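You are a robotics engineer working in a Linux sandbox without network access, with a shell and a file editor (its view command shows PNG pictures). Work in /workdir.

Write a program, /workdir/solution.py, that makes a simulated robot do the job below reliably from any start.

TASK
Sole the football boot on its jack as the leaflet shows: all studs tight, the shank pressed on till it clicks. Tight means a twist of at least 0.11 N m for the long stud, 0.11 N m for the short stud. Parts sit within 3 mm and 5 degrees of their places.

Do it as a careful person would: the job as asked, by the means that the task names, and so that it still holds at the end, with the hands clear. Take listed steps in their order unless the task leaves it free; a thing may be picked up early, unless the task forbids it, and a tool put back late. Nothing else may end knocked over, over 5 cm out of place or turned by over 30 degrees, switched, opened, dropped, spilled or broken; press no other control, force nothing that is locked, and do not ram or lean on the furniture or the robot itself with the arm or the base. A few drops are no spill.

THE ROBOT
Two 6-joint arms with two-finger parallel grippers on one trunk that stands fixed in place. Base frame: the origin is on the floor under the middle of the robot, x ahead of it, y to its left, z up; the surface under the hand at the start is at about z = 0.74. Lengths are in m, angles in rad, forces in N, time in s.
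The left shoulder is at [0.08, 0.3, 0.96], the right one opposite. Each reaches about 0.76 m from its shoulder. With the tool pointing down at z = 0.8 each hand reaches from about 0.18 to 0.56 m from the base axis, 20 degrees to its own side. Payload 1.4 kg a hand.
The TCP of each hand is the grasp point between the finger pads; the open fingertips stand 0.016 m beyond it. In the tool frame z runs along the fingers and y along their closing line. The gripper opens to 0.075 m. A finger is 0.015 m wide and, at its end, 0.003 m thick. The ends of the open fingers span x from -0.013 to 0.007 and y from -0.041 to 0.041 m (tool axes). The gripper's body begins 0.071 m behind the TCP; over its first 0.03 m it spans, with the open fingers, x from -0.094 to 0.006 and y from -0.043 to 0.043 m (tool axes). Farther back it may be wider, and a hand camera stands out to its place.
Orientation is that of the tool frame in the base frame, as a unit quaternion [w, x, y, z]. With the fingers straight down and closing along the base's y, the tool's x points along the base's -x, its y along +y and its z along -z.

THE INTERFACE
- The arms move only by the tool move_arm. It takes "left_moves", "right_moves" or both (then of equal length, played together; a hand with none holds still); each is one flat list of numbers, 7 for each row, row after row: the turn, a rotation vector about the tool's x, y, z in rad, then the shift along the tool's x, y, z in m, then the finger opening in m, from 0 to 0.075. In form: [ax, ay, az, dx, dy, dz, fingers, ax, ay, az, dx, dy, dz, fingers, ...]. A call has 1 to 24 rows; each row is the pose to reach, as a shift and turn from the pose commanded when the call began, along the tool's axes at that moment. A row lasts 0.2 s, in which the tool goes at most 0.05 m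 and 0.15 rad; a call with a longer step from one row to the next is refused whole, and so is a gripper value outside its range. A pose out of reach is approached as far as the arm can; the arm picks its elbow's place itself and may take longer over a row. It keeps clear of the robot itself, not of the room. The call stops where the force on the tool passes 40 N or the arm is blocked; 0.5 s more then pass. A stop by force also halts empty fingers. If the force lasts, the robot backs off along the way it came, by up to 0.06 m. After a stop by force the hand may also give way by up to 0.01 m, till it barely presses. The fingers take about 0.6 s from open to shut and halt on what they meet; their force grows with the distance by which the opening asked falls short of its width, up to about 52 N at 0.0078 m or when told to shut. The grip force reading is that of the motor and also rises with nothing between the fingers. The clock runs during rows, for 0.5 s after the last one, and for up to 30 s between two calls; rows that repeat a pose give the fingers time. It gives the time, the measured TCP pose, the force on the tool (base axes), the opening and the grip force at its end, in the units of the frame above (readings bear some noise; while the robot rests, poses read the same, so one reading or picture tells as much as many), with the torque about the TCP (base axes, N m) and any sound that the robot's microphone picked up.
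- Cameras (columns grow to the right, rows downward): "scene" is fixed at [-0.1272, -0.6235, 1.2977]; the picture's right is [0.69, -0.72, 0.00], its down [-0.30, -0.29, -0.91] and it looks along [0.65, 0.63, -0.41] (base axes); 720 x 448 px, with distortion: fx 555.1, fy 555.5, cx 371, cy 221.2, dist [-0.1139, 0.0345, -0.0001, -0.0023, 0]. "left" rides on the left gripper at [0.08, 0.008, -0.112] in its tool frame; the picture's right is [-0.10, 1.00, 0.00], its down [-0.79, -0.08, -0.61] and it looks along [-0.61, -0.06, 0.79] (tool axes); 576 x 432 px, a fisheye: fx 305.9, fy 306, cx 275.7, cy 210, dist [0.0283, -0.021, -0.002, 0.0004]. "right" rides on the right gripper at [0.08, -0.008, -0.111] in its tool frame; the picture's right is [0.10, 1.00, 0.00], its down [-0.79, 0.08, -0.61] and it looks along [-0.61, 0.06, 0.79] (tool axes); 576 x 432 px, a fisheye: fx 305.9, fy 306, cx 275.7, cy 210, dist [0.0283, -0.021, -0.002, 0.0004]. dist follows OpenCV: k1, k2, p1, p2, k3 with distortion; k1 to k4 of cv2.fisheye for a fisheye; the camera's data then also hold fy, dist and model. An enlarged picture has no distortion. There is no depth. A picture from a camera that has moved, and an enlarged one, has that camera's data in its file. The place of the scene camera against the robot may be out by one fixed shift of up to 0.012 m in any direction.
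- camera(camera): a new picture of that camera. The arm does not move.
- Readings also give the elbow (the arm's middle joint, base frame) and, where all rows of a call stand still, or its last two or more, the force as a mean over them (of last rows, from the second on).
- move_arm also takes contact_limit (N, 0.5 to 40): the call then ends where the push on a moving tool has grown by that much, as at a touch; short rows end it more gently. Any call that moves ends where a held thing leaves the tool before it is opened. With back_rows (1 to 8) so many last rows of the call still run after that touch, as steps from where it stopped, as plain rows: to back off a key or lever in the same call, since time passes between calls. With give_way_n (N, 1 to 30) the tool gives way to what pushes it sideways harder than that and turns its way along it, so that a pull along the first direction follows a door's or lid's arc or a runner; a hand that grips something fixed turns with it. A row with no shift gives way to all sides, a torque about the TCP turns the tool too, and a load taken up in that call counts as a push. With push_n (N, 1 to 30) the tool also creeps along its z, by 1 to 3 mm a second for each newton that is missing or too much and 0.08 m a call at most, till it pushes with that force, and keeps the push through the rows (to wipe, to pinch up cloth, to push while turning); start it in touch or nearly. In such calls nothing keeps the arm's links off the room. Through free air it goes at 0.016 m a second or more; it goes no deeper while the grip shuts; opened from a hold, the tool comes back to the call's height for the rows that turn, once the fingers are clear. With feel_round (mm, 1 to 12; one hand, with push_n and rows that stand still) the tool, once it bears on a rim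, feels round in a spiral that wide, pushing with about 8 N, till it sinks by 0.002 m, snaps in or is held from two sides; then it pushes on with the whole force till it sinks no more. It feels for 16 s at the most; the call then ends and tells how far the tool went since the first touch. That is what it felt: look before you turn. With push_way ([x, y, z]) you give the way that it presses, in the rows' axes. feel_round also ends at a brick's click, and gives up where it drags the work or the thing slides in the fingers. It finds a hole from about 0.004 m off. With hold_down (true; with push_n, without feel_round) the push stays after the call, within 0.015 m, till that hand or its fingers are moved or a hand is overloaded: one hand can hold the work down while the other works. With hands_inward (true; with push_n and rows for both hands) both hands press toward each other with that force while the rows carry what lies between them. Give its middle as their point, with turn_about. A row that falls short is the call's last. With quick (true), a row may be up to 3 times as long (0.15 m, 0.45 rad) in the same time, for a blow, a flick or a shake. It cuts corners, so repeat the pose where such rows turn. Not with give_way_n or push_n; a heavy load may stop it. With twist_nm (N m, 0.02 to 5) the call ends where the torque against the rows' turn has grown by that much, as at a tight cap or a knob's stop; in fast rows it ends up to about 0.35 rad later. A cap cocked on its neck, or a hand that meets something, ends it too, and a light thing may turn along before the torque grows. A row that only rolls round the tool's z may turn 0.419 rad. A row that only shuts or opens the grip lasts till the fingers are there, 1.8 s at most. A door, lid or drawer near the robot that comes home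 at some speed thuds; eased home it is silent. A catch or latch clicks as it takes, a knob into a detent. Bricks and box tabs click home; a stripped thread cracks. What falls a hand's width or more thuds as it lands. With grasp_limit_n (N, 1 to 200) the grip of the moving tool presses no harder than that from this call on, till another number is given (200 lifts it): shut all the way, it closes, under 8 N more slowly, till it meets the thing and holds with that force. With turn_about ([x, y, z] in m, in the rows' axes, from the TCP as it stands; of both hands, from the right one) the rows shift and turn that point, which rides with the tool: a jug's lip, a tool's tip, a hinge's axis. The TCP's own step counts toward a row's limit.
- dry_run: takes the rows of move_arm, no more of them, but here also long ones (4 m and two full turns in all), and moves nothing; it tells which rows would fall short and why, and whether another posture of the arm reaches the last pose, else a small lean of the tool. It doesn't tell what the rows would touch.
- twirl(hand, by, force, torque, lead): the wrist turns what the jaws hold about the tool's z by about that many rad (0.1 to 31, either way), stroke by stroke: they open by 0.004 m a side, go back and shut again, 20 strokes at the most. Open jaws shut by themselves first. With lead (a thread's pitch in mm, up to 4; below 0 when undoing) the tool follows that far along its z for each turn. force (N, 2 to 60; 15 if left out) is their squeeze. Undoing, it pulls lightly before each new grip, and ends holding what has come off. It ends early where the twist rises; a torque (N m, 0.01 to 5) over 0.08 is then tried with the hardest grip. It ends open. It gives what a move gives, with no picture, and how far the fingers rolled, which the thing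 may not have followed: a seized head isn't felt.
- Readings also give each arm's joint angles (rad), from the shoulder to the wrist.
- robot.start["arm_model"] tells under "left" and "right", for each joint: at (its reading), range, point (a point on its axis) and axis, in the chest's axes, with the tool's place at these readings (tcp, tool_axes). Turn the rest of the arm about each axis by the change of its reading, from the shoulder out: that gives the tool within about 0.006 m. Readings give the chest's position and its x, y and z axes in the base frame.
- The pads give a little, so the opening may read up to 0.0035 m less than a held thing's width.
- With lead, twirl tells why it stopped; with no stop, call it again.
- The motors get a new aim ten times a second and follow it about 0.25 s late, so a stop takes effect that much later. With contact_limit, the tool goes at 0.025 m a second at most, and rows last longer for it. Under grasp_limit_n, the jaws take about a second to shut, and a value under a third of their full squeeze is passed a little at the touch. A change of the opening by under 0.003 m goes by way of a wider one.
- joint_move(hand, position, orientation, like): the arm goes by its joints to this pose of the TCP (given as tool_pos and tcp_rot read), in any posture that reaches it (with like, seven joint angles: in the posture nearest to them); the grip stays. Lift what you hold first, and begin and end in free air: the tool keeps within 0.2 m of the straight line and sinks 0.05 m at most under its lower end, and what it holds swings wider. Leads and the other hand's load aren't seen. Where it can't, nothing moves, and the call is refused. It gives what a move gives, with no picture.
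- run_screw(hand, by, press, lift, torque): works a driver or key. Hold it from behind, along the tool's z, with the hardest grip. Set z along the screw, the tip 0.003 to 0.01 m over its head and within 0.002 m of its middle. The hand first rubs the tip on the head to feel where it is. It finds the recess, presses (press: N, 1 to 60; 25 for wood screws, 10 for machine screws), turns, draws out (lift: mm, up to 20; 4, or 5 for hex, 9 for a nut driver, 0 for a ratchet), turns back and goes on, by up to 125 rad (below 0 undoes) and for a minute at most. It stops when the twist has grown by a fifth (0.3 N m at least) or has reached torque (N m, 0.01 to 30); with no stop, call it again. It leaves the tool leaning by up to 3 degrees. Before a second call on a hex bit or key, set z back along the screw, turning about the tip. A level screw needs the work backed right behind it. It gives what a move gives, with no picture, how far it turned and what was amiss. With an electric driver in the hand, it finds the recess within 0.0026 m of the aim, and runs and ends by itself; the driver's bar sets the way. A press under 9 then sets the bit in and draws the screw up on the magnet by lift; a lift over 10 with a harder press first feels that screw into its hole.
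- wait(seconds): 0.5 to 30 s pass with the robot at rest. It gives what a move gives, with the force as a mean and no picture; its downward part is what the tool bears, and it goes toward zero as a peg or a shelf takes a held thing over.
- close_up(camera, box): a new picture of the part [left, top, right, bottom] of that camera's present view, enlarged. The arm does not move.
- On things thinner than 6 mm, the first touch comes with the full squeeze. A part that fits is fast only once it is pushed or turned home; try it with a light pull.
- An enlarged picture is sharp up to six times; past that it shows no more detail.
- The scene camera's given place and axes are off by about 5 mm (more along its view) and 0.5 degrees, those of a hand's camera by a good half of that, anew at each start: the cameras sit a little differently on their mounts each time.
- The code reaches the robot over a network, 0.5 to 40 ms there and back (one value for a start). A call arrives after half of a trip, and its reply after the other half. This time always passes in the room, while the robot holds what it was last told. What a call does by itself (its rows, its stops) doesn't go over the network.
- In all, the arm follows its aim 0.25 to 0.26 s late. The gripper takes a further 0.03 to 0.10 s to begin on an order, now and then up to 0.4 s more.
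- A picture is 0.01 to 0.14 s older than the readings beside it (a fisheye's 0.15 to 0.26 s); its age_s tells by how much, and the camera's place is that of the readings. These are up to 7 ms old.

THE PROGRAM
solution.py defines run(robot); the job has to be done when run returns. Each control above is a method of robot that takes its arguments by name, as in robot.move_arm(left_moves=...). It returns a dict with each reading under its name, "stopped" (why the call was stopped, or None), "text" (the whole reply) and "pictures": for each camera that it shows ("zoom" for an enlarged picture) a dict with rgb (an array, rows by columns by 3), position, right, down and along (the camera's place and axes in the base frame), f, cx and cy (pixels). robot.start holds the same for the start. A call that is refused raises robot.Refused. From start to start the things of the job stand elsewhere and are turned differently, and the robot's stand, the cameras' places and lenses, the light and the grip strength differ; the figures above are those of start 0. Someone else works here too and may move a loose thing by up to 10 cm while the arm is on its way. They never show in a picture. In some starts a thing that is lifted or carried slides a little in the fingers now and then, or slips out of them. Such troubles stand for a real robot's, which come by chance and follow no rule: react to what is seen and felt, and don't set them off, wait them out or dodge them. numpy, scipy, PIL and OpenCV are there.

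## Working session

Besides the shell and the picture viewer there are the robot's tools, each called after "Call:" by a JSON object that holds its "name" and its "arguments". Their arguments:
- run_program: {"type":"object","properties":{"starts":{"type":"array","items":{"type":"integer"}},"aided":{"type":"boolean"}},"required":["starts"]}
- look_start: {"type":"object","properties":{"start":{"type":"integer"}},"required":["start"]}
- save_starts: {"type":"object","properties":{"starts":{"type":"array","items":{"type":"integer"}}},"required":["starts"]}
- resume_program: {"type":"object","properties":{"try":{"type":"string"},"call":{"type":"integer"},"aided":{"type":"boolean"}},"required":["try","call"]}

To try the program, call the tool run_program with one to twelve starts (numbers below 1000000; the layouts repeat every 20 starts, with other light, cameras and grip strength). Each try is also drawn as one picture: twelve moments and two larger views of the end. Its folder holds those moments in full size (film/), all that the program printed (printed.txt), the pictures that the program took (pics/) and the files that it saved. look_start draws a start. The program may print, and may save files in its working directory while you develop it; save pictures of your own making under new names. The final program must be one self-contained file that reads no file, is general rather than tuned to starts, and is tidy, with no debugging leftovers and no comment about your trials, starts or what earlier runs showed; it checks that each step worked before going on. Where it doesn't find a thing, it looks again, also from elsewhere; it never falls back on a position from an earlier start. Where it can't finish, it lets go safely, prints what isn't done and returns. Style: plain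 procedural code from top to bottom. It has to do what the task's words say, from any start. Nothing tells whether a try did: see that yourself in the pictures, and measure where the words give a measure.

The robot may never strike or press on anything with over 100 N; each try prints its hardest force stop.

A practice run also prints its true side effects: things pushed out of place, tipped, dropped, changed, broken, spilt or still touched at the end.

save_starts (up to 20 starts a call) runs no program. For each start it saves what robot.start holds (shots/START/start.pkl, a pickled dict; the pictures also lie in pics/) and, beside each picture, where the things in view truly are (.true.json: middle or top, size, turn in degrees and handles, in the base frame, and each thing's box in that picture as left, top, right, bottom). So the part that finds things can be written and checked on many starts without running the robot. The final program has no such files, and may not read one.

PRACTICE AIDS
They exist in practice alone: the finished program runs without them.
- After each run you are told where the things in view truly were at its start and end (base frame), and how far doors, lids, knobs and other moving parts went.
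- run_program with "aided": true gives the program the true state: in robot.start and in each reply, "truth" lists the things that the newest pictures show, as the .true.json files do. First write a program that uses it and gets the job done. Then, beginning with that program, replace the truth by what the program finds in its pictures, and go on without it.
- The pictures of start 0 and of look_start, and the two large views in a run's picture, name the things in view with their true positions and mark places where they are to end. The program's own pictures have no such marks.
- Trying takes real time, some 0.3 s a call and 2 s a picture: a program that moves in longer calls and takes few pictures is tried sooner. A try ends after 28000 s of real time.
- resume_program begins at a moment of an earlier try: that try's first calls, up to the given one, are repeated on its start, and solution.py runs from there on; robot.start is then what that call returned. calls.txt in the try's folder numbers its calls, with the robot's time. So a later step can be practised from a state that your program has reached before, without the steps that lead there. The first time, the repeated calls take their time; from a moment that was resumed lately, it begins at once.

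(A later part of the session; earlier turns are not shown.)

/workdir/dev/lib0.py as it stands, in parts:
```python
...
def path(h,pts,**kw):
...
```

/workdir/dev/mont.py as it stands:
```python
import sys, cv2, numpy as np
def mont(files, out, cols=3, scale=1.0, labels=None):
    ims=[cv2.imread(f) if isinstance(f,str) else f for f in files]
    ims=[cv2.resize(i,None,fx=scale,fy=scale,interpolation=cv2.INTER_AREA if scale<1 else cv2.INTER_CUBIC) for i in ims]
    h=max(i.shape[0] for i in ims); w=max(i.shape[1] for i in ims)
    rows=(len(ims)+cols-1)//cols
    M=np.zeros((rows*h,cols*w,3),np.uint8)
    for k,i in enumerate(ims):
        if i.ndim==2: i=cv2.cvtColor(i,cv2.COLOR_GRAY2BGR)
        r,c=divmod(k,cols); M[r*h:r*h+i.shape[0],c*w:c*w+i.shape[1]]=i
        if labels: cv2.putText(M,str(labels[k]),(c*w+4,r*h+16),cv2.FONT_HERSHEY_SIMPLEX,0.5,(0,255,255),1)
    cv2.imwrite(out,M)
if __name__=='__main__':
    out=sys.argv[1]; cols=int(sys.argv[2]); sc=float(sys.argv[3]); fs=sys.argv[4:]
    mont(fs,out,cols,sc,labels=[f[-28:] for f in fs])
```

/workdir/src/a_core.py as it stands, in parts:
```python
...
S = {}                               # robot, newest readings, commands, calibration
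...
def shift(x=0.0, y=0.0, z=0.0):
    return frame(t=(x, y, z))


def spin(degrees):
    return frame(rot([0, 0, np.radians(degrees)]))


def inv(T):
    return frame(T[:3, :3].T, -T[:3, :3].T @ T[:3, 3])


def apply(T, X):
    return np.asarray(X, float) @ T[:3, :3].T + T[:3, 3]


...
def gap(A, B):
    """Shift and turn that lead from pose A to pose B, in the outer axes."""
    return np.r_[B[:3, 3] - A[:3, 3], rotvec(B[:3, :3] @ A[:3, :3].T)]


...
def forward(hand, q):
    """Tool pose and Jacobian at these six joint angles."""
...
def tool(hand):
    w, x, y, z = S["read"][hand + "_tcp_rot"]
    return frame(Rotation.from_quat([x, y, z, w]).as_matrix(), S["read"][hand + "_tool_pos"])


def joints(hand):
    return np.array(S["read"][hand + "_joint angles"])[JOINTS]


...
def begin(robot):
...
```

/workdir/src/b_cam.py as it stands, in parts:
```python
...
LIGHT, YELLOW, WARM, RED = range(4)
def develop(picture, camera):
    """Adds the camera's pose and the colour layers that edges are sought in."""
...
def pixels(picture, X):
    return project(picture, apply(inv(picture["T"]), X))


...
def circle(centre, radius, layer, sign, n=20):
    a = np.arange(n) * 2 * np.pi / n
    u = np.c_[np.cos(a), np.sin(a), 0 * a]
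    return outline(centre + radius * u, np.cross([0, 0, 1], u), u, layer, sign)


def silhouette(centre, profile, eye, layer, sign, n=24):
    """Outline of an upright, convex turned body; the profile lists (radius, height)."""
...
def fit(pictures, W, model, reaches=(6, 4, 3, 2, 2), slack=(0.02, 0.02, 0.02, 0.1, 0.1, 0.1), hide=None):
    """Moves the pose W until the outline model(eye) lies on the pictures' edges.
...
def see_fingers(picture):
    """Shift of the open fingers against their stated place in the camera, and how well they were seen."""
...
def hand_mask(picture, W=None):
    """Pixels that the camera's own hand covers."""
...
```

Call:
{"name": "run_program", "arguments": {"starts": [0]}}

```text
start 0: the program ran to its end; ended at 115 s after 140 calls; force stops 0; side effects: none; picture: runs/006_start0/film.png
truly, at the start (base frame, m): sole plate middle [0.556, 0.372, 0.761], turned 24.0 degrees; long stud middle [0.414, -0.147, 0.76], turned -93.0 degrees; long stud middle [0.461, -0.2, 0.76], turned -93.0 degrees; short stud middle [0.417, -0.097, 0.758], turned -93.0 degrees; short stud middle [0.411, -0.197, 0.758], turned -93.0 degrees; short stud middle [0.467, -0.1, 0.758], turned -93.0 degrees; short stud middle [0.464, -0.15, 0.758], turned -93.0 degrees; shank middle [0.595, -0.109, 0.744], turned -58.0 degrees; stud holder middle [0.439, -0.149, 0.747], turned -93.0 degrees; plate rest middle [0.552, 0.373, 0.747], turned 24.0 degrees; football boot middle [0.538, 0.087, 0.833], turned -90.0 degrees; leaflet middle [0.788, -0.168, 0.873], turned -91.0 degrees
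truly, at the end (base frame, m): sole plate middle [0.556, 0.372, 0.761], turned 24.0 degrees; long stud middle [0.414, -0.147, 0.76], turned -93.0 degrees; long stud middle [0.461, -0.2, 0.76], turned -93.0 degrees; short stud middle [0.417, -0.097, 0.758], turned -93.0 degrees; short stud middle [0.411, -0.197, 0.758], turned -93.0 degrees; short stud middle [0.467, -0.1, 0.758], turned -93.0 degrees; short stud middle [0.464, -0.15, 0.758], turned -93.0 degrees; shank middle [0.595, -0.109, 0.744], turned -58.0 degrees; football boot middle [0.538, 0.086, 0.833], turned -90.0 degrees; stud holder middle [0.439, -0.149, 0.747], turned -93.0 degrees; plate rest middle [0.552, 0.373, 0.747], turned 24.0 degrees; leaflet middle [0.788, -0.168, 0.873], turned -91.0 degrees
 20  13  11] F [-2.8, 3.2, -0.6] T [-0.06, -0.02, -0.02] w 0.0749 0.2
l t=94.8 err [ 0.3 -0.3 -3.6] lag [-2 -7 -1  3 -7 -5] F [1.6, -0.9, 0.2] T [-0.01, 0.03, 0.03] w 0.0749 0.0
l t=96.5 err [-0.5 -0.5 -4.3] lag [-2 -7 -4  3 -4 -6] F [-0.6, 0.6, 0.5] T [0.0, -0.04, 0.02] w 0.0749 0.0
l t=98.1 err [-1.  -1.2  1.4] lag [-4  0  6 -7 -3 -5] F [4.2, -2.0, 0.9] T [0.02, 0.05, -0.03] w 0.0749 0.1
l t=99.6 err [-0.2  0.1  0.8] lag [-1  4 -4  3 -3 -5] F [-6.4, 1.7, -2.6] T [0.0, -0.06, 0.06] w 0.0749 0.2
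touch
l t=101.7 err [-0.7 -1.5 -2.7] lag [-3 -6  0  0  4  8] F [-0.3, -0.2, -1.4] T [-0.04, -0.01, 0.0] w 0.0196 0.0
l t=102.7 err [-0.9 -1.9 -1.6] lag [-3 -3  0  1  5  5] F [-0.5, 0.5, 0.2] T [0.0, -0.02, 0.01] w 0.0196 0.0
[0.5441 0.0981 0.9254]
l t=103.6 err [-0.3 -2.2  1.3] lag [-3 -2  8 -7  4  6] F [0.7, 0.1, 1.8] T [0.01, 0.05, -0.02] w 0.0196 0.1
[0.5447 0.0978 0.9253]
l t=104.5 err [-0.2 -1.8  2.8] lag [-3  1  9 -8  4  7] F [-0.1, 0.1, 1.1] T [-0.01, -0.02, -0.01] w 0.0196 0.0
[0.5448 0.0982 0.9238]
l t=105.5 err [-0.2 -1.9  3.7] lag [-2  3  8 -7  6  6] F [0.3, 0.0, 0.7] T [-0.01, 0.02, -0.04] w 0.0196 0.1
[0.5448 0.0981 0.9217]
l t=106.4 err [ 0.1 -2.1  6. ] lag [ -2   6  12 -12   5   7] F [-0.3, -0.2, 3.0] T [0.02, 0.05, -0.03] w 0.0196 0.0
[0.5451 0.0979 0.921 ]
l t=107.3 err [ 2.5 -2.3  8.9] lag [-2  8 15 -5  2  5] F [0.9, -1.0, 2.3] T [0.07, 0.03, -0.02] w 0.0196 0.1
[0.5475 0.0977 0.9209]
l t=108.2 err [ 3.7 -2.3 11.6] lag [-1  9 22 -8  2  6] F [-0.3, -0.3, 5.9] T [0.06, 0.02, 0.02] w 0.0196 0.1
[0.5487 0.0977 0.9206]
l t=109.2 err [ 3.8 -2.2 14.6] lag [ -1  12  28 -16   2   6] F [-0.1, -0.5, 6.4] T [0.1, 0.01, 0.07] w 0.0195 0.1
[0.5488 0.0978 0.9206]
l t=110.1 err [ 3.7 -2.2 17.4] lag [ -1  21  22 -11   3   7] F [-1.5, -0.5, 6.4] T [0.08, -0.06, 0.05] w 0.0195 0.0
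[0.5487 0.0978 0.9204]
l t=111.0 err [ 3.7 -2.3 20.2] lag [ -1  23  30 -22   3   7] F [-2.5, 0.3, 6.5] T [0.07, 0.05, 0.05] w 0.0195 0.0
[0.5487 0.0977 0.9202]
l t=112.0 err [ 4.1 -2.4 23.1] lag [ -1  25  38 -29   1   5] F [-0.9, -0.1, 6.6] T [0.07, 0.04, 0.01] w 0.0196 0.1
[0.5491 0.0976 0.9201]
l t=112.9 err [ 4.2 -3.1 25.8] lag [ -3  29  40 -31   0   6] F [-1.1, 0.6, 8.7] T [0.07, 0.1, -0.03] w 0.0196 0.0
[0.5492 0.0969 0.9198]
l t=113.8 err [ 4.5 -3.  28.6] lag [ -2  35  38 -29   1   5] F [-3.2, 0.3, 10.0] T [0.12, 0.05, 0.04] w 0.0196 0.1
[0.5495 0.097  0.9196]
l t=115.0 err [-0.3 -0.6  2.4] lag [-1  8 -6  6  4  7] F [-2.3, 0.7, -0.4] T [-0.01, 0.05, -0.01] w 0.0196 0.0
real time 217
```

```bash
cd /workdir; head -90 runs/006_start0/printed.txt | cut -c1-130
```

```text
fingers [-1.07206154  0.95590419 -1.24001024] 0.9
fingers [-1.97596851 -0.22479966  0.34536183] 1.0
l t=4.3 err [-1.  -0.5 -1.6] lag [-4 -4  2 -6 -8 -5] F [2.0, -0.2, 0.8] T [0.01, -0.01, 0.04] w 0.075 0.0
l t=5.8 err [-1.  -0.3 -1.6] lag [-2 -3  0 -4 -5 -5] F [0.8, -0.7, -0.3] T [0.03, -0.04, 0.0] w 0.05 0.0
l t=7.3 err [-0.1 -0.2 -1. ] lag [-2 -3  0 -1 -4 -4] F [0.8, 0.6, 0.0] T [0.0, 0.02, -0.03] w 0.03 0.1
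l t=8.8 err [-0.4 -0.3 -1.2] lag [-2 -3  1 -2 -5 -4] F [1.3, 0.1, 0.2] T [-0.02, -0.02, 0.03] w 0.0181 0.0
l t=10.6 err [-0.1 -0.4 -0.9] lag [-1 -4  2 -2  1 -2] F [0.5, 0.3, 0.0] T [-0.01, 0.0, -0.02] w 0.0749 0.0
l t=13.1 err [-1.8  1.6  0.5] lag [ 3  5 -3 -7  5  6] F [-1.2, 0.6, -0.8] T [-0.01, 0.05, -0.01] w 0.0749 0.0
l t=14.0 err [-1.4 -1.4  0.7] lag [-4  4 -4  0  0  0] F [-3.5, 0.4, -0.6] T [-0.03, -0.03, 0.04] w 0.0749 0.0
l t=14.9 err [ 1.2  1.8 -4.8] lag [  5 -15  10  -9   4   6] F [1.3, -0.7, 0.2] T [0.0, 0.05, -0.06] w 0.0749 0.1
l t=15.8 err [ 0.   0.6 -3.1] lag [ 2 -8  3 -5  4  6] F [2.2, -0.6, 0.8] T [0.0, 0.03, -0.03] w 0.0749 0.1
l t=16.8 err [-0.8 -2.   1.8] lag [-4  5 -3  3  0  0] F [-2.4, 0.6, -0.4] T [-0.02, -0.06, 0.05] w 0.0749 0.1
l t=17.7 err [ 0.5 -0.6 -4.4] lag [ -2 -15  10  -7  -4  -2] F [1.8, -0.8, 0.4] T [0.0, 0.04, 0.04] w 0.0749 0.1
l t=18.6 err [0.7 1.3 3. ] lag [ 4  5  1 -1  6  7] F [-1.5, 0.8, 0.0] T [-0.01, -0.04, -0.04] w 0.0749 0.0
l t=19.5 err [0.3 0.5 1.2] lag [ 2  2  1 -1  6  7] F [-3.0, 1.5, -1.1] T [0.01, 0.02, -0.03] w 0.0749 0.1
l t=20.4 err [-0.4 -0.8 -4.1] lag [ -3 -12   8  -8  -4  -1] F [1.9, -0.8, 0.2] T [-0.01, -0.03, 0.03] w 0.0749 0.0
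l t=21.8 err [0.3 0.8 1. ] lag [ 4  1  3 -3  8  9] F [-1.0, 0.4, 0.1] T [-0.03, 0.01, -0.04] w 0.0749 0.0
l t=23.1 err [-0.6 -1.  -2.5] lag [ -5  -3  -4   4 -10  -5] F [2.0, -1.3, 1.6] T [0.02, 0.03, 0.03] w 0.0749 0.2
l t=24.4 err [-1.1 -1.  -1.8] lag [-3  1 -8  6 -3 -5] F [-0.6, 0.2, -0.6] T [-0.01, 0.02, 0.08] w 0.0749 0.1
l t=25.7 err [ 0.3  0.5 -1.1] lag [ 1 -3  2 -2  2  4] F [-0.1, 1.2, 0.1] T [-0.02, 0.01, 0.02] w 0.0749 0.0
l t=26.6 err [ 0.2  1.4 -5.3] lag [ 3 -9 -3  2  2  5] F [-2.4, 1.6, -1.7] T [0.02, -0.06, 0.02] w 0.0749 0.1
l t=27.5 err [0.3 0.7 1.5] lag [ 2  0  7 -8  1  5] F [0.3, -0.9, 1.0] T [0.03, 0.03, 0.0] w 0.0749 0.1
l t=28.7 err [0.  0.6 1.5] lag [ 3  8 -8  8  6 -1] F [-2.7, 0.7, 0.4] T [-0.04, -0.01, -0.01] w 0.0749 0.0
l t=29.8 err [ 0.1 -1.  -2.8] lag [-3 -9  4 -2 -2  9] F [1.7, -1.6, 0.4] T [0.03, 0.04, 0.0] w 0.0749 0.0
l t=30.9 err [-0.3 -0.7 -3.4] lag [ -6  -9   5  -5 -12   3] F [2.5, -0.3, 0.6] T [0.04, 0.01, 0.04] w 0.0749 0.0
l t=32.0 err [0.2 0.9 2. ] lag [ 4  5 -2  1  6 -6] F [1.8, -2.5, 0.6] T [-0.07, 0.07, -0.01] w 0.0749 0.1
settle
l t=33.0 err [-0.6  0.9  1.3] lag [ 4  6 -5  1  8 -3] F [-1.4, 1.2, -0.8] T [-0.05, 0.01, -0.02] w 0.0749 0.2
l t=33.9 err [ 0.8  0.  -2.5] lag [ 2 -9  6 -4  5  4] F [2.8, -0.9, 0.6] T [-0.04, 0.04, -0.01] w 0.0749 0.1
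l t=35.0 err [-0.5 -0.1 -4.2] lag [-3 -8 -1  0 -5  3] F [1.8, 0.0, 0.9] T [0.01, -0.02, -0.03] w 0.0749 0.1
l t=36.3 err [0.6 0.1 4. ] lag [ 2  8  0  2  2 -6] F [0.0, 0.0, -0.1] T [-0.04, 0.04, -0.02] w 0.0749 0.0
l t=37.2 err [-0.8 -0.1  1.3] lag [-1  6 -5  2  0 -2] F [-1.6, 0.5, -0.3] T [-0.02, -0.03, 0.0] w 0.0749 0.1
l t=38.5 err [-0.9  0.2 -5.3] lag [ -1 -11   2  -6  -3   1] F [0.2, -0.1, -1.8] T [-0.03, 0.0, -0.05] w 0.0749 0.0
False [-0.4 -0.8 -0.1  3.9  2.6  3. ]
l t=39.4 err [-0.7 -1.3 -2.4] lag [-3 -8  7 -8 -2 -4] F [1.3, -0.5, 0.4] T [0.03, 0.01, 0.02] w 0.0749 0.1
l t=40.8 err [ 0.1 -1.7  3.8] lag [-3  7  1  2 -2 -5] F [-0.2, 0.1, 1.2] T [-0.01, 0.02, 0.0] w 0.0749 0.0
l t=41.7 err [-1.  -0.9  1.3] lag [-3  2  2 -5 -3 -7] F [1.3, -0.5, -0.6] T [0.02, 0.04, 0.03] w 0.0749 0.0
l t=42.8 err [-0.6 -0.1 -4.1] lag [-1 -7 -2  0 -1 -1] F [1.4, -0.4, -0.1] T [-0.01, 0.03, 0.05] w 0.0749 0.1
l t=43.9 err [-0.5 -0.2 -0.3] lag [-1  2 -5  3 -2  1] F [-1.2, 0.0, 0.8] T [0.01, 0.01, -0.03] w 0.0749 0.0
l t=45.0 err [-0.7 -0.5 -3.7] lag [-2 -7 -1 -1  0  3] F [1.5, -0.4, 0.6] T [-0.03, 0.05, -0.03] w 0.0749 0.0
False [ 0.3  0.6  1.1  0.5 -0.3 -0.6]
l t=46.1 err [ 0.7  1.3 -3.3] lag [ 5 -7  1  0  8  6] F [2.1, -1.0, 0.6] T [0.01, 0.02, -0.04] w 0.0749 0.0
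l t=47.0 err [ 0.9  0.7 -2.4] lag [ 2 -9  7 -5  2  2] F [0.7, 0.7, 0.0] T [-0.04, -0.02, -0.01] w 0.0749 0.0
l t=48.0 err [ 0.3  0.  -3.5] lag [ -1 -10   4  -3  -6  -2] F [-0.6, -0.5, -0.5] T [0.04, -0.03, 0.0] w 0.0749 0.1
l t=48.9 err [-0.   1.4 -5.4] lag [ 1 -9 -5  3 -6 -2] F [-0.2, 0.3, -1.7] T [-0.02, 0.0, 0.01] w 0.0749 0.0
l t=50.0 err [-0.2  0.5 -0.7] lag [-1  2 -7  6 -6  0] F [-1.7, 0.7, -0.3] T [-0.02, 0.01, 0.05] w 0.0749 0.0
l t=50.9 err [ 0.6  0.5 -0.1] lag [-1  0 -2  4 -6  2] F [-1.0, 1.5, -1.2] T [0.01, -0.04, 0.07] w 0.0749 0.2
False [ 0.7 -0.1  0.7 -1.1 -0.5  0.5]
l t=52.0 err [-1.1 -1.   1.1] lag [-2  7 -8  6  2  1] F [-1.1, 0.6, 0.7] T [-0.02, 0.01, 0.0] w 0.0749 0.1
l t=52.9 err [-1.  -0.7  0.9] lag [-3  6 -7  4 -2  4] F [-2.4, 1.1, -0.4] T [-0.03, 0.01, -0.03] w 0.0749 0.0
l t=54.0 err [ 0.5 -0.2 -2.7] lag [-2 -9  6 -4 -5  0] F [1.0, -0.5, 0.2] T [-0.02, 0.03, -0.01] w 0.0749 0.1
l t=54.9 err [ 0.4 -0.1 -2.8] lag [ 2 -8  4 -2  5 -3] F [1.1, -0.4, -0.1] T [0.0, 0.01, 0.0] w 0.0749 0.1
l t=55.9 err [-0.4  0.2  0.5] lag [ 1  4 -6  4  1 -6] F [-0.9, 0.0, 0.1] T [-0.01, 0.05, 0.01] w 0.0749 0.1
l t=56.8 err [ 0.4  0.  -3.4] lag [ 0 -7 -1  3 -3 -4] F [1.6, -0.9, 0.7] T [0.01, -0.01, 0.05] w 0.0749 0.0
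False [ 0.1  0.4 -0.6 -1.2 -1.3 -1.5]
l t=57.9 err [-0.6  2.3  0.5] lag [ 2  4 -4 -2 -7  0] F [-5.2, 1.7, -1.2] T [-0.05, -0.06, 0.04] w 0.0749 0.0
l t=58.8 err [-0.7  2.   0.8] lag [  0   3   0  -6 -10   0] F [-1.5, 0.5, -1.1] T [0.03, 0.03, 0.01] w 0.0749 0.1
l t=59.9 err [-1.   0.9 -3.6] lag [ 0 -8  3 -8 -2  1] F [-0.8, 1.0, -0.7] T [-0.01, 0.01, 0.01] w 0.0749 0.0
l t=60.8 err [-0.1 -0.7 -2.9] lag [-1 -8  4 -3  2  0] F [1.3, -0.1, 0.6] T [0.01, -0.01, -0.02] w 0.0749 0.1
l t=61.8 err [-0.  -0.9 -2.7] lag [ 0 -5 -2  5  4 -1] F [1.5, 0.2, -0.5] T [0.01, 0.01, -0.03] w 0.0749 0.1
l t=62.9 err [-0.5 -0.2  1.5] lag [ 2  6 -5  4  8  0] F [-0.6, 0.2, -0.3] T [-0.02, -0.01, 0.0] w 0.0749 0.1
False [-0.3  0.6  0.3 -2.7  1.5 -0. ]
l t=64.0 err [ 0.5  1.3 -4. ] lag [  3 -10   2  -2   3   1] F [0.0, 0.8, -1.2] T [-0.06, 0.03, -0.02] w 0.0749 0.1
l t=64.9 err [ 0.4  2.  -2.8] lag [ 3 -5 -1 -1 -2  3] F [1.6, -0.6, -0.3] T [-0.01, 0.0, 0.01] w 0.0749 0.0
l t=66.0 err [-0.6  1.4  1.6] lag [ 2  7 -5  1  1  5] F [-1.3, 1.7, 0.2] T [-0.01, -0.05, 0.0] w 0.0749 0.1
l t=66.9 err [-0.3  1.1  0.9] lag [ 2  4 -3  0  1  4] F [-2.2, 1.7, -0.3] T [0.0, 0.0, 0.04] w 0.0749 0.1
l t=68.0 err [ 0.9  0.7 -2.4] lag [ 2 -8  4 -2  1  4] F [2.0, -0.3, 0.4] T [-0.01, 0.02, -0.05] w 0.0749 0.1
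l t=69.0 err [ 1.2  1.5 -3.1] lag [ 5 -8  2  1  4  4] F [1.9, -1.6, 0.2] T [0.01, 0.0, 0.02] w 0.0749 0.0
False [ 0.3  0.7 -0.7 -3.   1.3  1.1]
l t=70.1 err [ 0.2  1.6 -4. ] lag [  4 -10   5  -7   5   3] F [-0.1, 0.3, -0.3] T [-0.05, 0.04, -0.02] w 0.0749 0.0
l t=71.0 err [ 0.4  0.1 -2.6] lag [ 1 -8  5 -4  1 -2] F [1.3, -0.9, 1.0] T [-0.04, 0.01, -0.04] w 0.0749 0.0
l t=72.1 err [1.1 0.2 3.1] lag [ 1  5  1  3 -3 -2] F [0.1, 0.4, 0.9] T [-0.01, -0.01, 0.04] w 0.0749 0.2
l t=73.0 err [0.3 0.9 2.1] lag [ 0  7 -5  5 -3  4] F [-0.4, 0.4, 0.3] T [-0.02, 0.0, -0.04] w 0.0749 0.1
l t=74.0 err [-0.4  1.3  1.3] lag [ 0  5 -3  0 -5  4] F [-1.7, 0.7, -0.4] T [0.01, 0.01, 0.01] w 0.0749 0.0
l t=75.1 err [ 0.2  0.7 -3.2] lag [-1 -7  1 -1 -5  2] F [1.0, -0.1, 0.1] T [0.03, 0.01, 0.06] w 0.0749 0.1
False [ 0.6 -0.5  1.  -2.4 -3.9  1.1]
l t=76.2 err [-1.5 -0.5  1.6] lag [ -5  10 -11   7  -8   1] F [-1.9, 0.1, -0.2] T [0.01, -0.04, 0.04] w 0.0749 0.1
l t=77.1 err [-0.8 -0.2  0.4] lag [-3  1  1 -4 -5  2] F [-1.9, 0.5, -1.3] T [0.01, 0.01, -0.01] w 0.0749 0.0
l t=78.2 err [ 0.9  0.7 -3.8] lag [  1 -12   7  -5  -2  -2] F [2.2, -0.5, -0.4] T [-0.02, -0.02, 0.03] w 0.0749 0.0
l t=79.1 err [ 0.8 -0.6 -2.4] lag [ -2 -11  10  -6  -4  -3] F [1.6, -1.3, 0.4] T [0.0, 0.01, -0.03] w 0.0749 0.0
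l t=80.2 err [0.1 0.5 0.5] lag [ 1  0  3 -4 -1 -2] F [-2.1, 0.8, -0.8] T [-0.03, 0.02, 0.03] w 0.0749 0.1
l t=81.5 err [-1.2  0.5 -6. ] lag [  0 -11  -1  -4  -1  -2] F [-0.2, 0.2, -1.2] T [-0.01, 0.02, 0.0] w 0.0749 0.1
False [-0.2  0.8 -0.6  1.   1.9  0.7]
l t=83.7 err [-0.6 -1.9  1.3] lag [-3  7 -8  9  4  4] F [-1.6, 0.1, -0.6] T [-0.03, -0.04, -0.06] w 0.0749 0.0
l t=85.2 err [-0.1 -0.3 -2.8] lag [ -3 -11  10 -11  -8  -8] F [1.0, -0.8, -0.1] T [0.01, 0.01, 0.07] w 0.0749 0.1
l t=86.7 err [-0.3 -0.5 -3.1] lag [ -3  -6  -1   1 -10 -12] F [1.0, -0.6, 1.0] T [0.01, 0.01, 0.07] w 0.0749 0.0
l t=88.2 err [-0.5 -0.2  0.1] lag [ -2   9 -16  16  -6  -4] F [-1.0, 0.3, -0.6] T [0.02, -0.01, 0.06] w 0.0749 0.1
l t=89.8 err [-0.7 -0.5  0.4] lag [-2  4 -4  2 -3 -3] F [1.0, 0.3, 0.0] T [0.01, 0.04, 0.02] w 0.0749 0.1
l t=93.3 err [0.  1.8 0.5] lag [  6  16 -26  20  13  11] F [-2.8, 3.2, -0.6] T [-0.06, -0.02, -0.02] w 0.0749 0.2
l t=94.8 err [ 0.3 -0.3 -3.6] lag [-2 -7 -1  3 -7 -5] F [1.6, -0.9, 0.2] T [-0.01, 0.03, 0.03] w 0.0749 0.0
```

```bash
cd /workdir; cat > src/c_boot.py <<'E'


# ---------------------------------------------------------------- the boot and its plate
# Both share one frame: x from heel to toe, z up, the origin amid the plate's upper face.

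SOCKETS = np.array([[-98.2, 22.9, 0], [-98.2, -16.8, 0], [33.4, 30.2, 0], [33.4, -24.9, 0],
                    [89.4, 21.3, 0], [89.4, -26.6, 0]]) * 1e-3
SOCKET_PROFILE = np.array([[5.7, -5.2], [5.7, -1.4], [5.3, -0.4], [4.3, 0]]) * 1e-3
BORE = 0.0027


def socket_outline(eye):
    return np.vstack([part for c in SOCKETS for part in
                      (silhouette(c, SOCKET_PROFILE, eye, WARM, -1), circle(c, BORE, LIGHT, 1))])
E
cat > dev/L.py <<'E'
import sys,glob; sys.path.insert(0,'/workdir/dev')
exec(''.join(open(f).read() for f in sorted(glob.glob('/workdir/src/[a-z]_*.py'))))
from mont import mont
def load(run):
    d=pickle.load(open(glob.glob(f'/workdir/runs/{run}*/log.pkl')[0],'rb')); S.update(d['S']); return d['LOG']
def dev(p):
    r,g,b=cv2.split(p['rgb'].astype(np.float32)); q=develop({k:v for k,v in p.items()},'scene'); p=dict(p,layers=q['layers'])
    if 'read' in p: S['read']=p['read']
    return p
def overlay(p,O=None,k=2,mask=None,pts=None,crop=None):
    im=p['rgb'][:,:,::-1].copy()
    if mask is not None: im[mask>0]=(im[mask>0]*.7+np.array([60,0,0])).astype(np.uint8)
    o=np.zeros(2)
    if crop is not None:
        c,hw=crop; hw=np.broadcast_to(hw,2); o=np.clip(np.round(c-hw),0,np.array(im.shape[1::-1])-2*hw).astype(int); im=im[o[1]:o[1]+2*hw[1],o[0]:o[0]+2*hw[0]]
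    im=cv2.resize(im,None,fx=k,fy=k,interpolation=cv2.INTER_CUBIC)
    if O is not None:
        for q in pixels(p,O[:,:3]): cv2.circle(im,tuple(((q-o+.5)*k-.5).round().astype(int).clip(-9999,9999)),1,(255,255,0),-1)
    if pts is not None:
        for q in pts: cv2.circle(im,tuple(((q-o+.5)*k-.5).round().astype(int).clip(-9999,9999)),2,(255,0,255),-1)
    return im
def offline(s=0):
    class R0: start=pickle.load(open(f'/workdir/shots/{s}/start.pkl','rb'))
    begin(R0); return R0.start
E
cat > dev/a1.py <<'E'
from L import *
L=load('006')
for p in L:
    if p['name']=='open':
        p=dev(p); t,sh=see_fingers(p); print(p['width'],t*1000,sh)
W0=shift(.538,.087,.908)@spin(-90); W=shift(-.004,-.008,.002)@W0
for p in L:
    if p['name'] in('err','touch'):
        p=dev(p)
        # coarse
        O=socket_outline(apply(inv(W),p['T'][:3,3]))
        W1,sh,C=fit([p],W,socket_outline,(16,12,8,6,4,3,2,2),hide=hand_mask)
        if sh>.6: W=W1
        true=W0@inv(W1)@p['tool']; tip=apply(true,[.006,0,.0155]); tr=apply(p['tool'],[.006,0,.0155])
        fkm=gap(tool('left'),forward('left',joints('left'))[0])
        print(p['name'],round(sh,2),'err',np.round((tip-tr)*1000,1),np.round(np.degrees(gap(p['tool'],true)[3:]),2),'tip',np.round(tip*1000,1),'sd',np.round(np.sqrt(np.diag(C))*1000*.3,1),'fk',np.round(fkm*1000,1))
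mont([overlay(dev(L[i]),None,1.5,hand_mask(L[i])) for i in (2,3,4,6)],'/workdir/dev/m1.png',2)
E
cd dev; python3 a1.py
```

```text
0.05 [ 0.33720847  0.08666387 -0.91189412] 0.85
0.03 [ 1.09817397  0.12511349 -2.26006074] 0.7166666666666667
0.0181 [ 0.31425487  0.15704364 -0.53539132] 0.8166666666666667
0.0749 [-0.2522791   0.02014162  0.28941201] 1.0
err 0.55 err [ 1.8  5.2 -2.8] [-1.42  1.71 -2.49] tip [524.4 105.  931.7] sd [0.1 0.1 0.  1.3 0.8 1.4] fk [-0.3 -0.2  0.1 -1.5 -0.2 -1.6]
err 0.31 err [ 6.2  5.9 -0.4] [-1.94  8.57 -3.35] tip [531.6 106.  929.2] sd [0.1 0.1 0.1 1.5 1.  1.2] fk [ 0.1 -0.2  0.8 -1.  -1.3  1.4]
err 0.36 err [5.8 4.5 0.6] [-2.36  7.91 -3.98] tip [529.6 100.7 936.4] sd [0.1 0.1 0.1 1.4 1.  1.3] fk [ 0.4  0.   0.8 -1.1 -2.9  2.9]
err 0.81 err [ 0.1  3.4 -2.3] [-0.61  1.17 -0.78] tip [525.3 102.7 934.8] sd [0.  0.1 0.  0.9 0.6 0.8] fk [ 0.3  0.2 -0.3  0.3  0.2  0.5]
err 0.8 err [-0.9  1.3 -2.9] [-0.6   1.33 -0.97] tip [523.2  98.8 926.9] sd [0.  0.1 0.  0.9 0.5 0.8] fk [ 0.   0.3 -0.  -0.4  0.9  1.6]
err 0.83 err [-0.7  2.3 -2.6] [-0.56  1.44 -0.88] tip [523.4  99.4 928.8] sd [0.  0.1 0.  0.9 0.6 0.9] fk [ 0.1  0.3 -0.4  0.1  1.3 -1.2]
err 0.84 err [ 0.1  3.2 -2.7] [-0.67  1.42 -0.89] tip [524.7 102.1 930.3] sd [0.  0.1 0.  0.9 0.6 0.8] fk [-0.1 -0.  -0.8  1.7  0.7 -0. ]
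err 0.83 err [ 0.2  3.4 -2.6] [-0.68  1.24 -0.91] tip [524.9 102.  933. ] sd [0.  0.1 0.  0.9 0.5 0.8] fk [-0.2 -0.4  0.1  0.1  0.2 -0.8]
err 0.8 err [-0.6  1.6 -2.9] [-0.65  1.23 -1.11] tip [524.   99.  928.5] sd [0.  0.1 0.  0.9 0.6 0.9] fk [0.2 0.3 0.4 0.  1.2 1.3]
err 0.8 err [-0.1  2.5 -2.5] [-0.89  1.37 -0.67] tip [524.3 101.8 933.6] sd [0.  0.1 0.  0.9 0.6 0.9] fk [-0.3 -0.1  0.1 -1.2  0.7 -2. ]
err 0.85 err [-1.2  0.5 -3.1] [-1.33  1.22 -1.22] tip [522.9 159.8 932.6] sd [0.  0.1 0.  1.  0.6 0.9] fk [-0.1 -0.2  0.1 -0.3 -0.1  0.4]
err 0.76 err [-1.1  0.5 -2.6] [-0.98  1.18 -0.98] tip [523.3 160.2 928.7] sd [0.  0.1 0.  1.  0.6 1. ] fk [-0.1 -0.3  0.4 -1.5 -1.5 -0.1]
err 0.7 err [-1.3  0.6 -1.9] [-0.77  0.82 -0.86] tip [522.8 158.6 929.2] sd [0.1 0.1 0.1 1.1 0.6 1. ] fk [-0.2 -0.1  0.4 -0.8  0.1 -1. ]
err 0.73 err [-1.4  0.6 -0.6] [-0.76  0.63 -0.79] tip [522.2 157.3 933.6] sd [0.1 0.1 0.1 1.2 0.6 0.8] fk [ 0.1  0.3 -0.1 -0.1  0.7  1.4]
err 0.72 err [-0.6  0.4 -0.5] [-0.81  0.48 -0.51] tip [521.5 155.8 934.2] sd [0.1 0.1 0.1 1.2 0.6 0.5] fk [-0.1  0.4 -0.1  0.4 -0.9  0.2]
err 0.81 err [-0.4  3.5 -3.7] [-1.04  1.52 -0.82] tip [524.1  56.7 930.9] sd [0.  0.1 0.  0.9 0.5 0.7] fk [ 0.1  0.4  0.3  1.7 -0.4  2.4]
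err 0.82 err [-1.3  1.8 -4. ] [-0.76  1.31 -1.22] tip [523.7  51.5 926.6] sd [0.  0.1 0.  0.9 0.4 0.7] fk [-0.2  0.   0.4 -0.3  0.7 -1.9]
err 0.88 err [-1.   1.7 -3.2] [-0.65  1.13 -1.33] tip [522.9  49.9 926.7] sd [0.  0.  0.  0.8 0.4 0.7] fk [ 0.  -0.2  0.8  0.3 -0.3 -1.7]
err 0.84 err [-0.4  3.  -2.7] [-0.58  1.2  -1.17] tip [522.3  48.7 932.6] sd [0.  0.  0.  0.8 0.5 0.7] fk [ 0.3  0.6 -0.4  0.4 -0.6  2.3]
err 0.83 err [-1.4  2.1 -1.3] [-0.63  0.4  -0.7 ] tip [521.1  48.1 933.6] sd [0.1 0.1 0.1 1.1 1.  1. ] fk [ 0.4  0.4 -0.2  1.2  0.5  0.4]
touch 0.77 err [-1.2  1.2 -2.6] [-0.82  1.21 -1.26] tip [547.4  97.8 908.5] sd [0.  0.  0.  0.7 0.4 0.7] fk [-0.1 -0.3 -0.1 -2.4 -1.1 -0.3]
touch 0.77 err [-1.   1.3 -2.4] [-0.73  1.32 -1.18] tip [547.7  97.8 907. ] sd [0.  0.  0.  0.8 0.4 0.8] fk [ 0.2  0.  -0.2  0.  -0.7 -1.6]
touch 0.82 err [-0.9  1.5 -2.4] [-0.71  1.19 -1.12] tip [548.3  97.5 907.2] sd [0.  0.  0.  0.7 0.4 0.8] fk [-0.1  0.6  0.   1.1 -0.6 -0.2]
touch 0.84 err [-1.2  1.3 -2.4] [-0.76  1.21 -1.2 ] tip [548.2  97.6 905.5] sd [0.  0.  0.  0.7 0.4 0.7] fk [-0.1  0.1 -0.5  1.1  0.3 -0.3]
touch 0.82 err [-1.   1.3 -2.5] [-0.74  1.37 -1.19] tip [548.2  97.6 903.6] sd [0.  0.  0.  0.7 0.4 0.8] fk [-0.1  0.1 -0.1  1.4  0.4  1.8]
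touch 0.74 err [-1.1  1.3 -2.3] [-0.76  1.19 -1.2 ] tip [548.6  97.5 903.1] sd [0.  0.  0.  0.8 0.4 0.8] fk [ 0.3  0.   0.5  0.2 -0.7  2. ]
touch 0.77 err [-3.8  1.6 -2. ] [-0.79  0.15 -1.33] tip [548.5  97.5 903. ] sd [0.  0.  0.  0.7 0.4 0.8] fk [-0.2 -0.1  0.   2.4  0.6 -2.3]
touch 0.76 err [-5.   1.9 -2. ] [-0.76 -0.39 -1.56] tip [548.5  97.5 902.9] sd [0.  0.  0.  0.7 0.4 0.8] fk [-0.4 -0.5  0.1  0.4 -0.5 -0. ]
touch 0.76 err [-5.   1.8 -1.8] [-0.77 -0.54 -1.56] tip [548.6  97.5 903. ] sd [0.  0.  0.  0.7 0.4 0.8] fk [-0.3 -0.5 -0.1  1.5  0.  -1.7]
touch 0.77 err [-5.8  1.8 -1.8] [-0.69 -0.32 -1.44] tip [548.3  97.4 903. ] sd [0.  0.  0.  0.7 0.4 0.8] fk [-0.4 -0.5 -0.4  1.1  1.5  0.8]
touch 0.79 err [-5.8  2.  -1.6] [-0.7  -0.38 -1.47] tip [548.4  97.5 902.9] sd [0.  0.  0.  0.7 0.4 0.8] fk [-0.  -0.6  0.   0.3 -0.3  0.8]
touch 0.75 err [-4.9  1.7 -1.6] [-0.69 -0.43 -1.49] tip [549.1  97.4 902.8] sd [0.  0.  0.  0.7 0.4 0.8] fk [-0.1 -0.7  0.1  0.5 -0.4 -1.2]
touch 0.75 err [-5.5  2.1 -1.1] [-0.67 -0.47 -1.43] tip [549.1  97.3 902.9] sd [0.  0.  0.  0.7 0.4 0.9] fk [ 0.  -0.  -0.3 -0.1  2.2  0.8]
touch 0.72 err [-5.2  2.  -0.9] [-0.72 -0.63 -1.5 ] tip [549.5  97.2 903. ] sd [0.  0.  0.  0.7 0.4 0.8] fk [ 0.2 -0.3  0.4  0.  -0.3 -0.4]
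touch 0.82 err [-0.7  1.7 -2.2] [-0.73  1.18 -1.38] tip [548.8  99.3 914.2] sd [0.  0.  0.  0.8 0.4 0.7] fk [ 0.4  0.2  0.4  1.6 -0.6  1.1]
```

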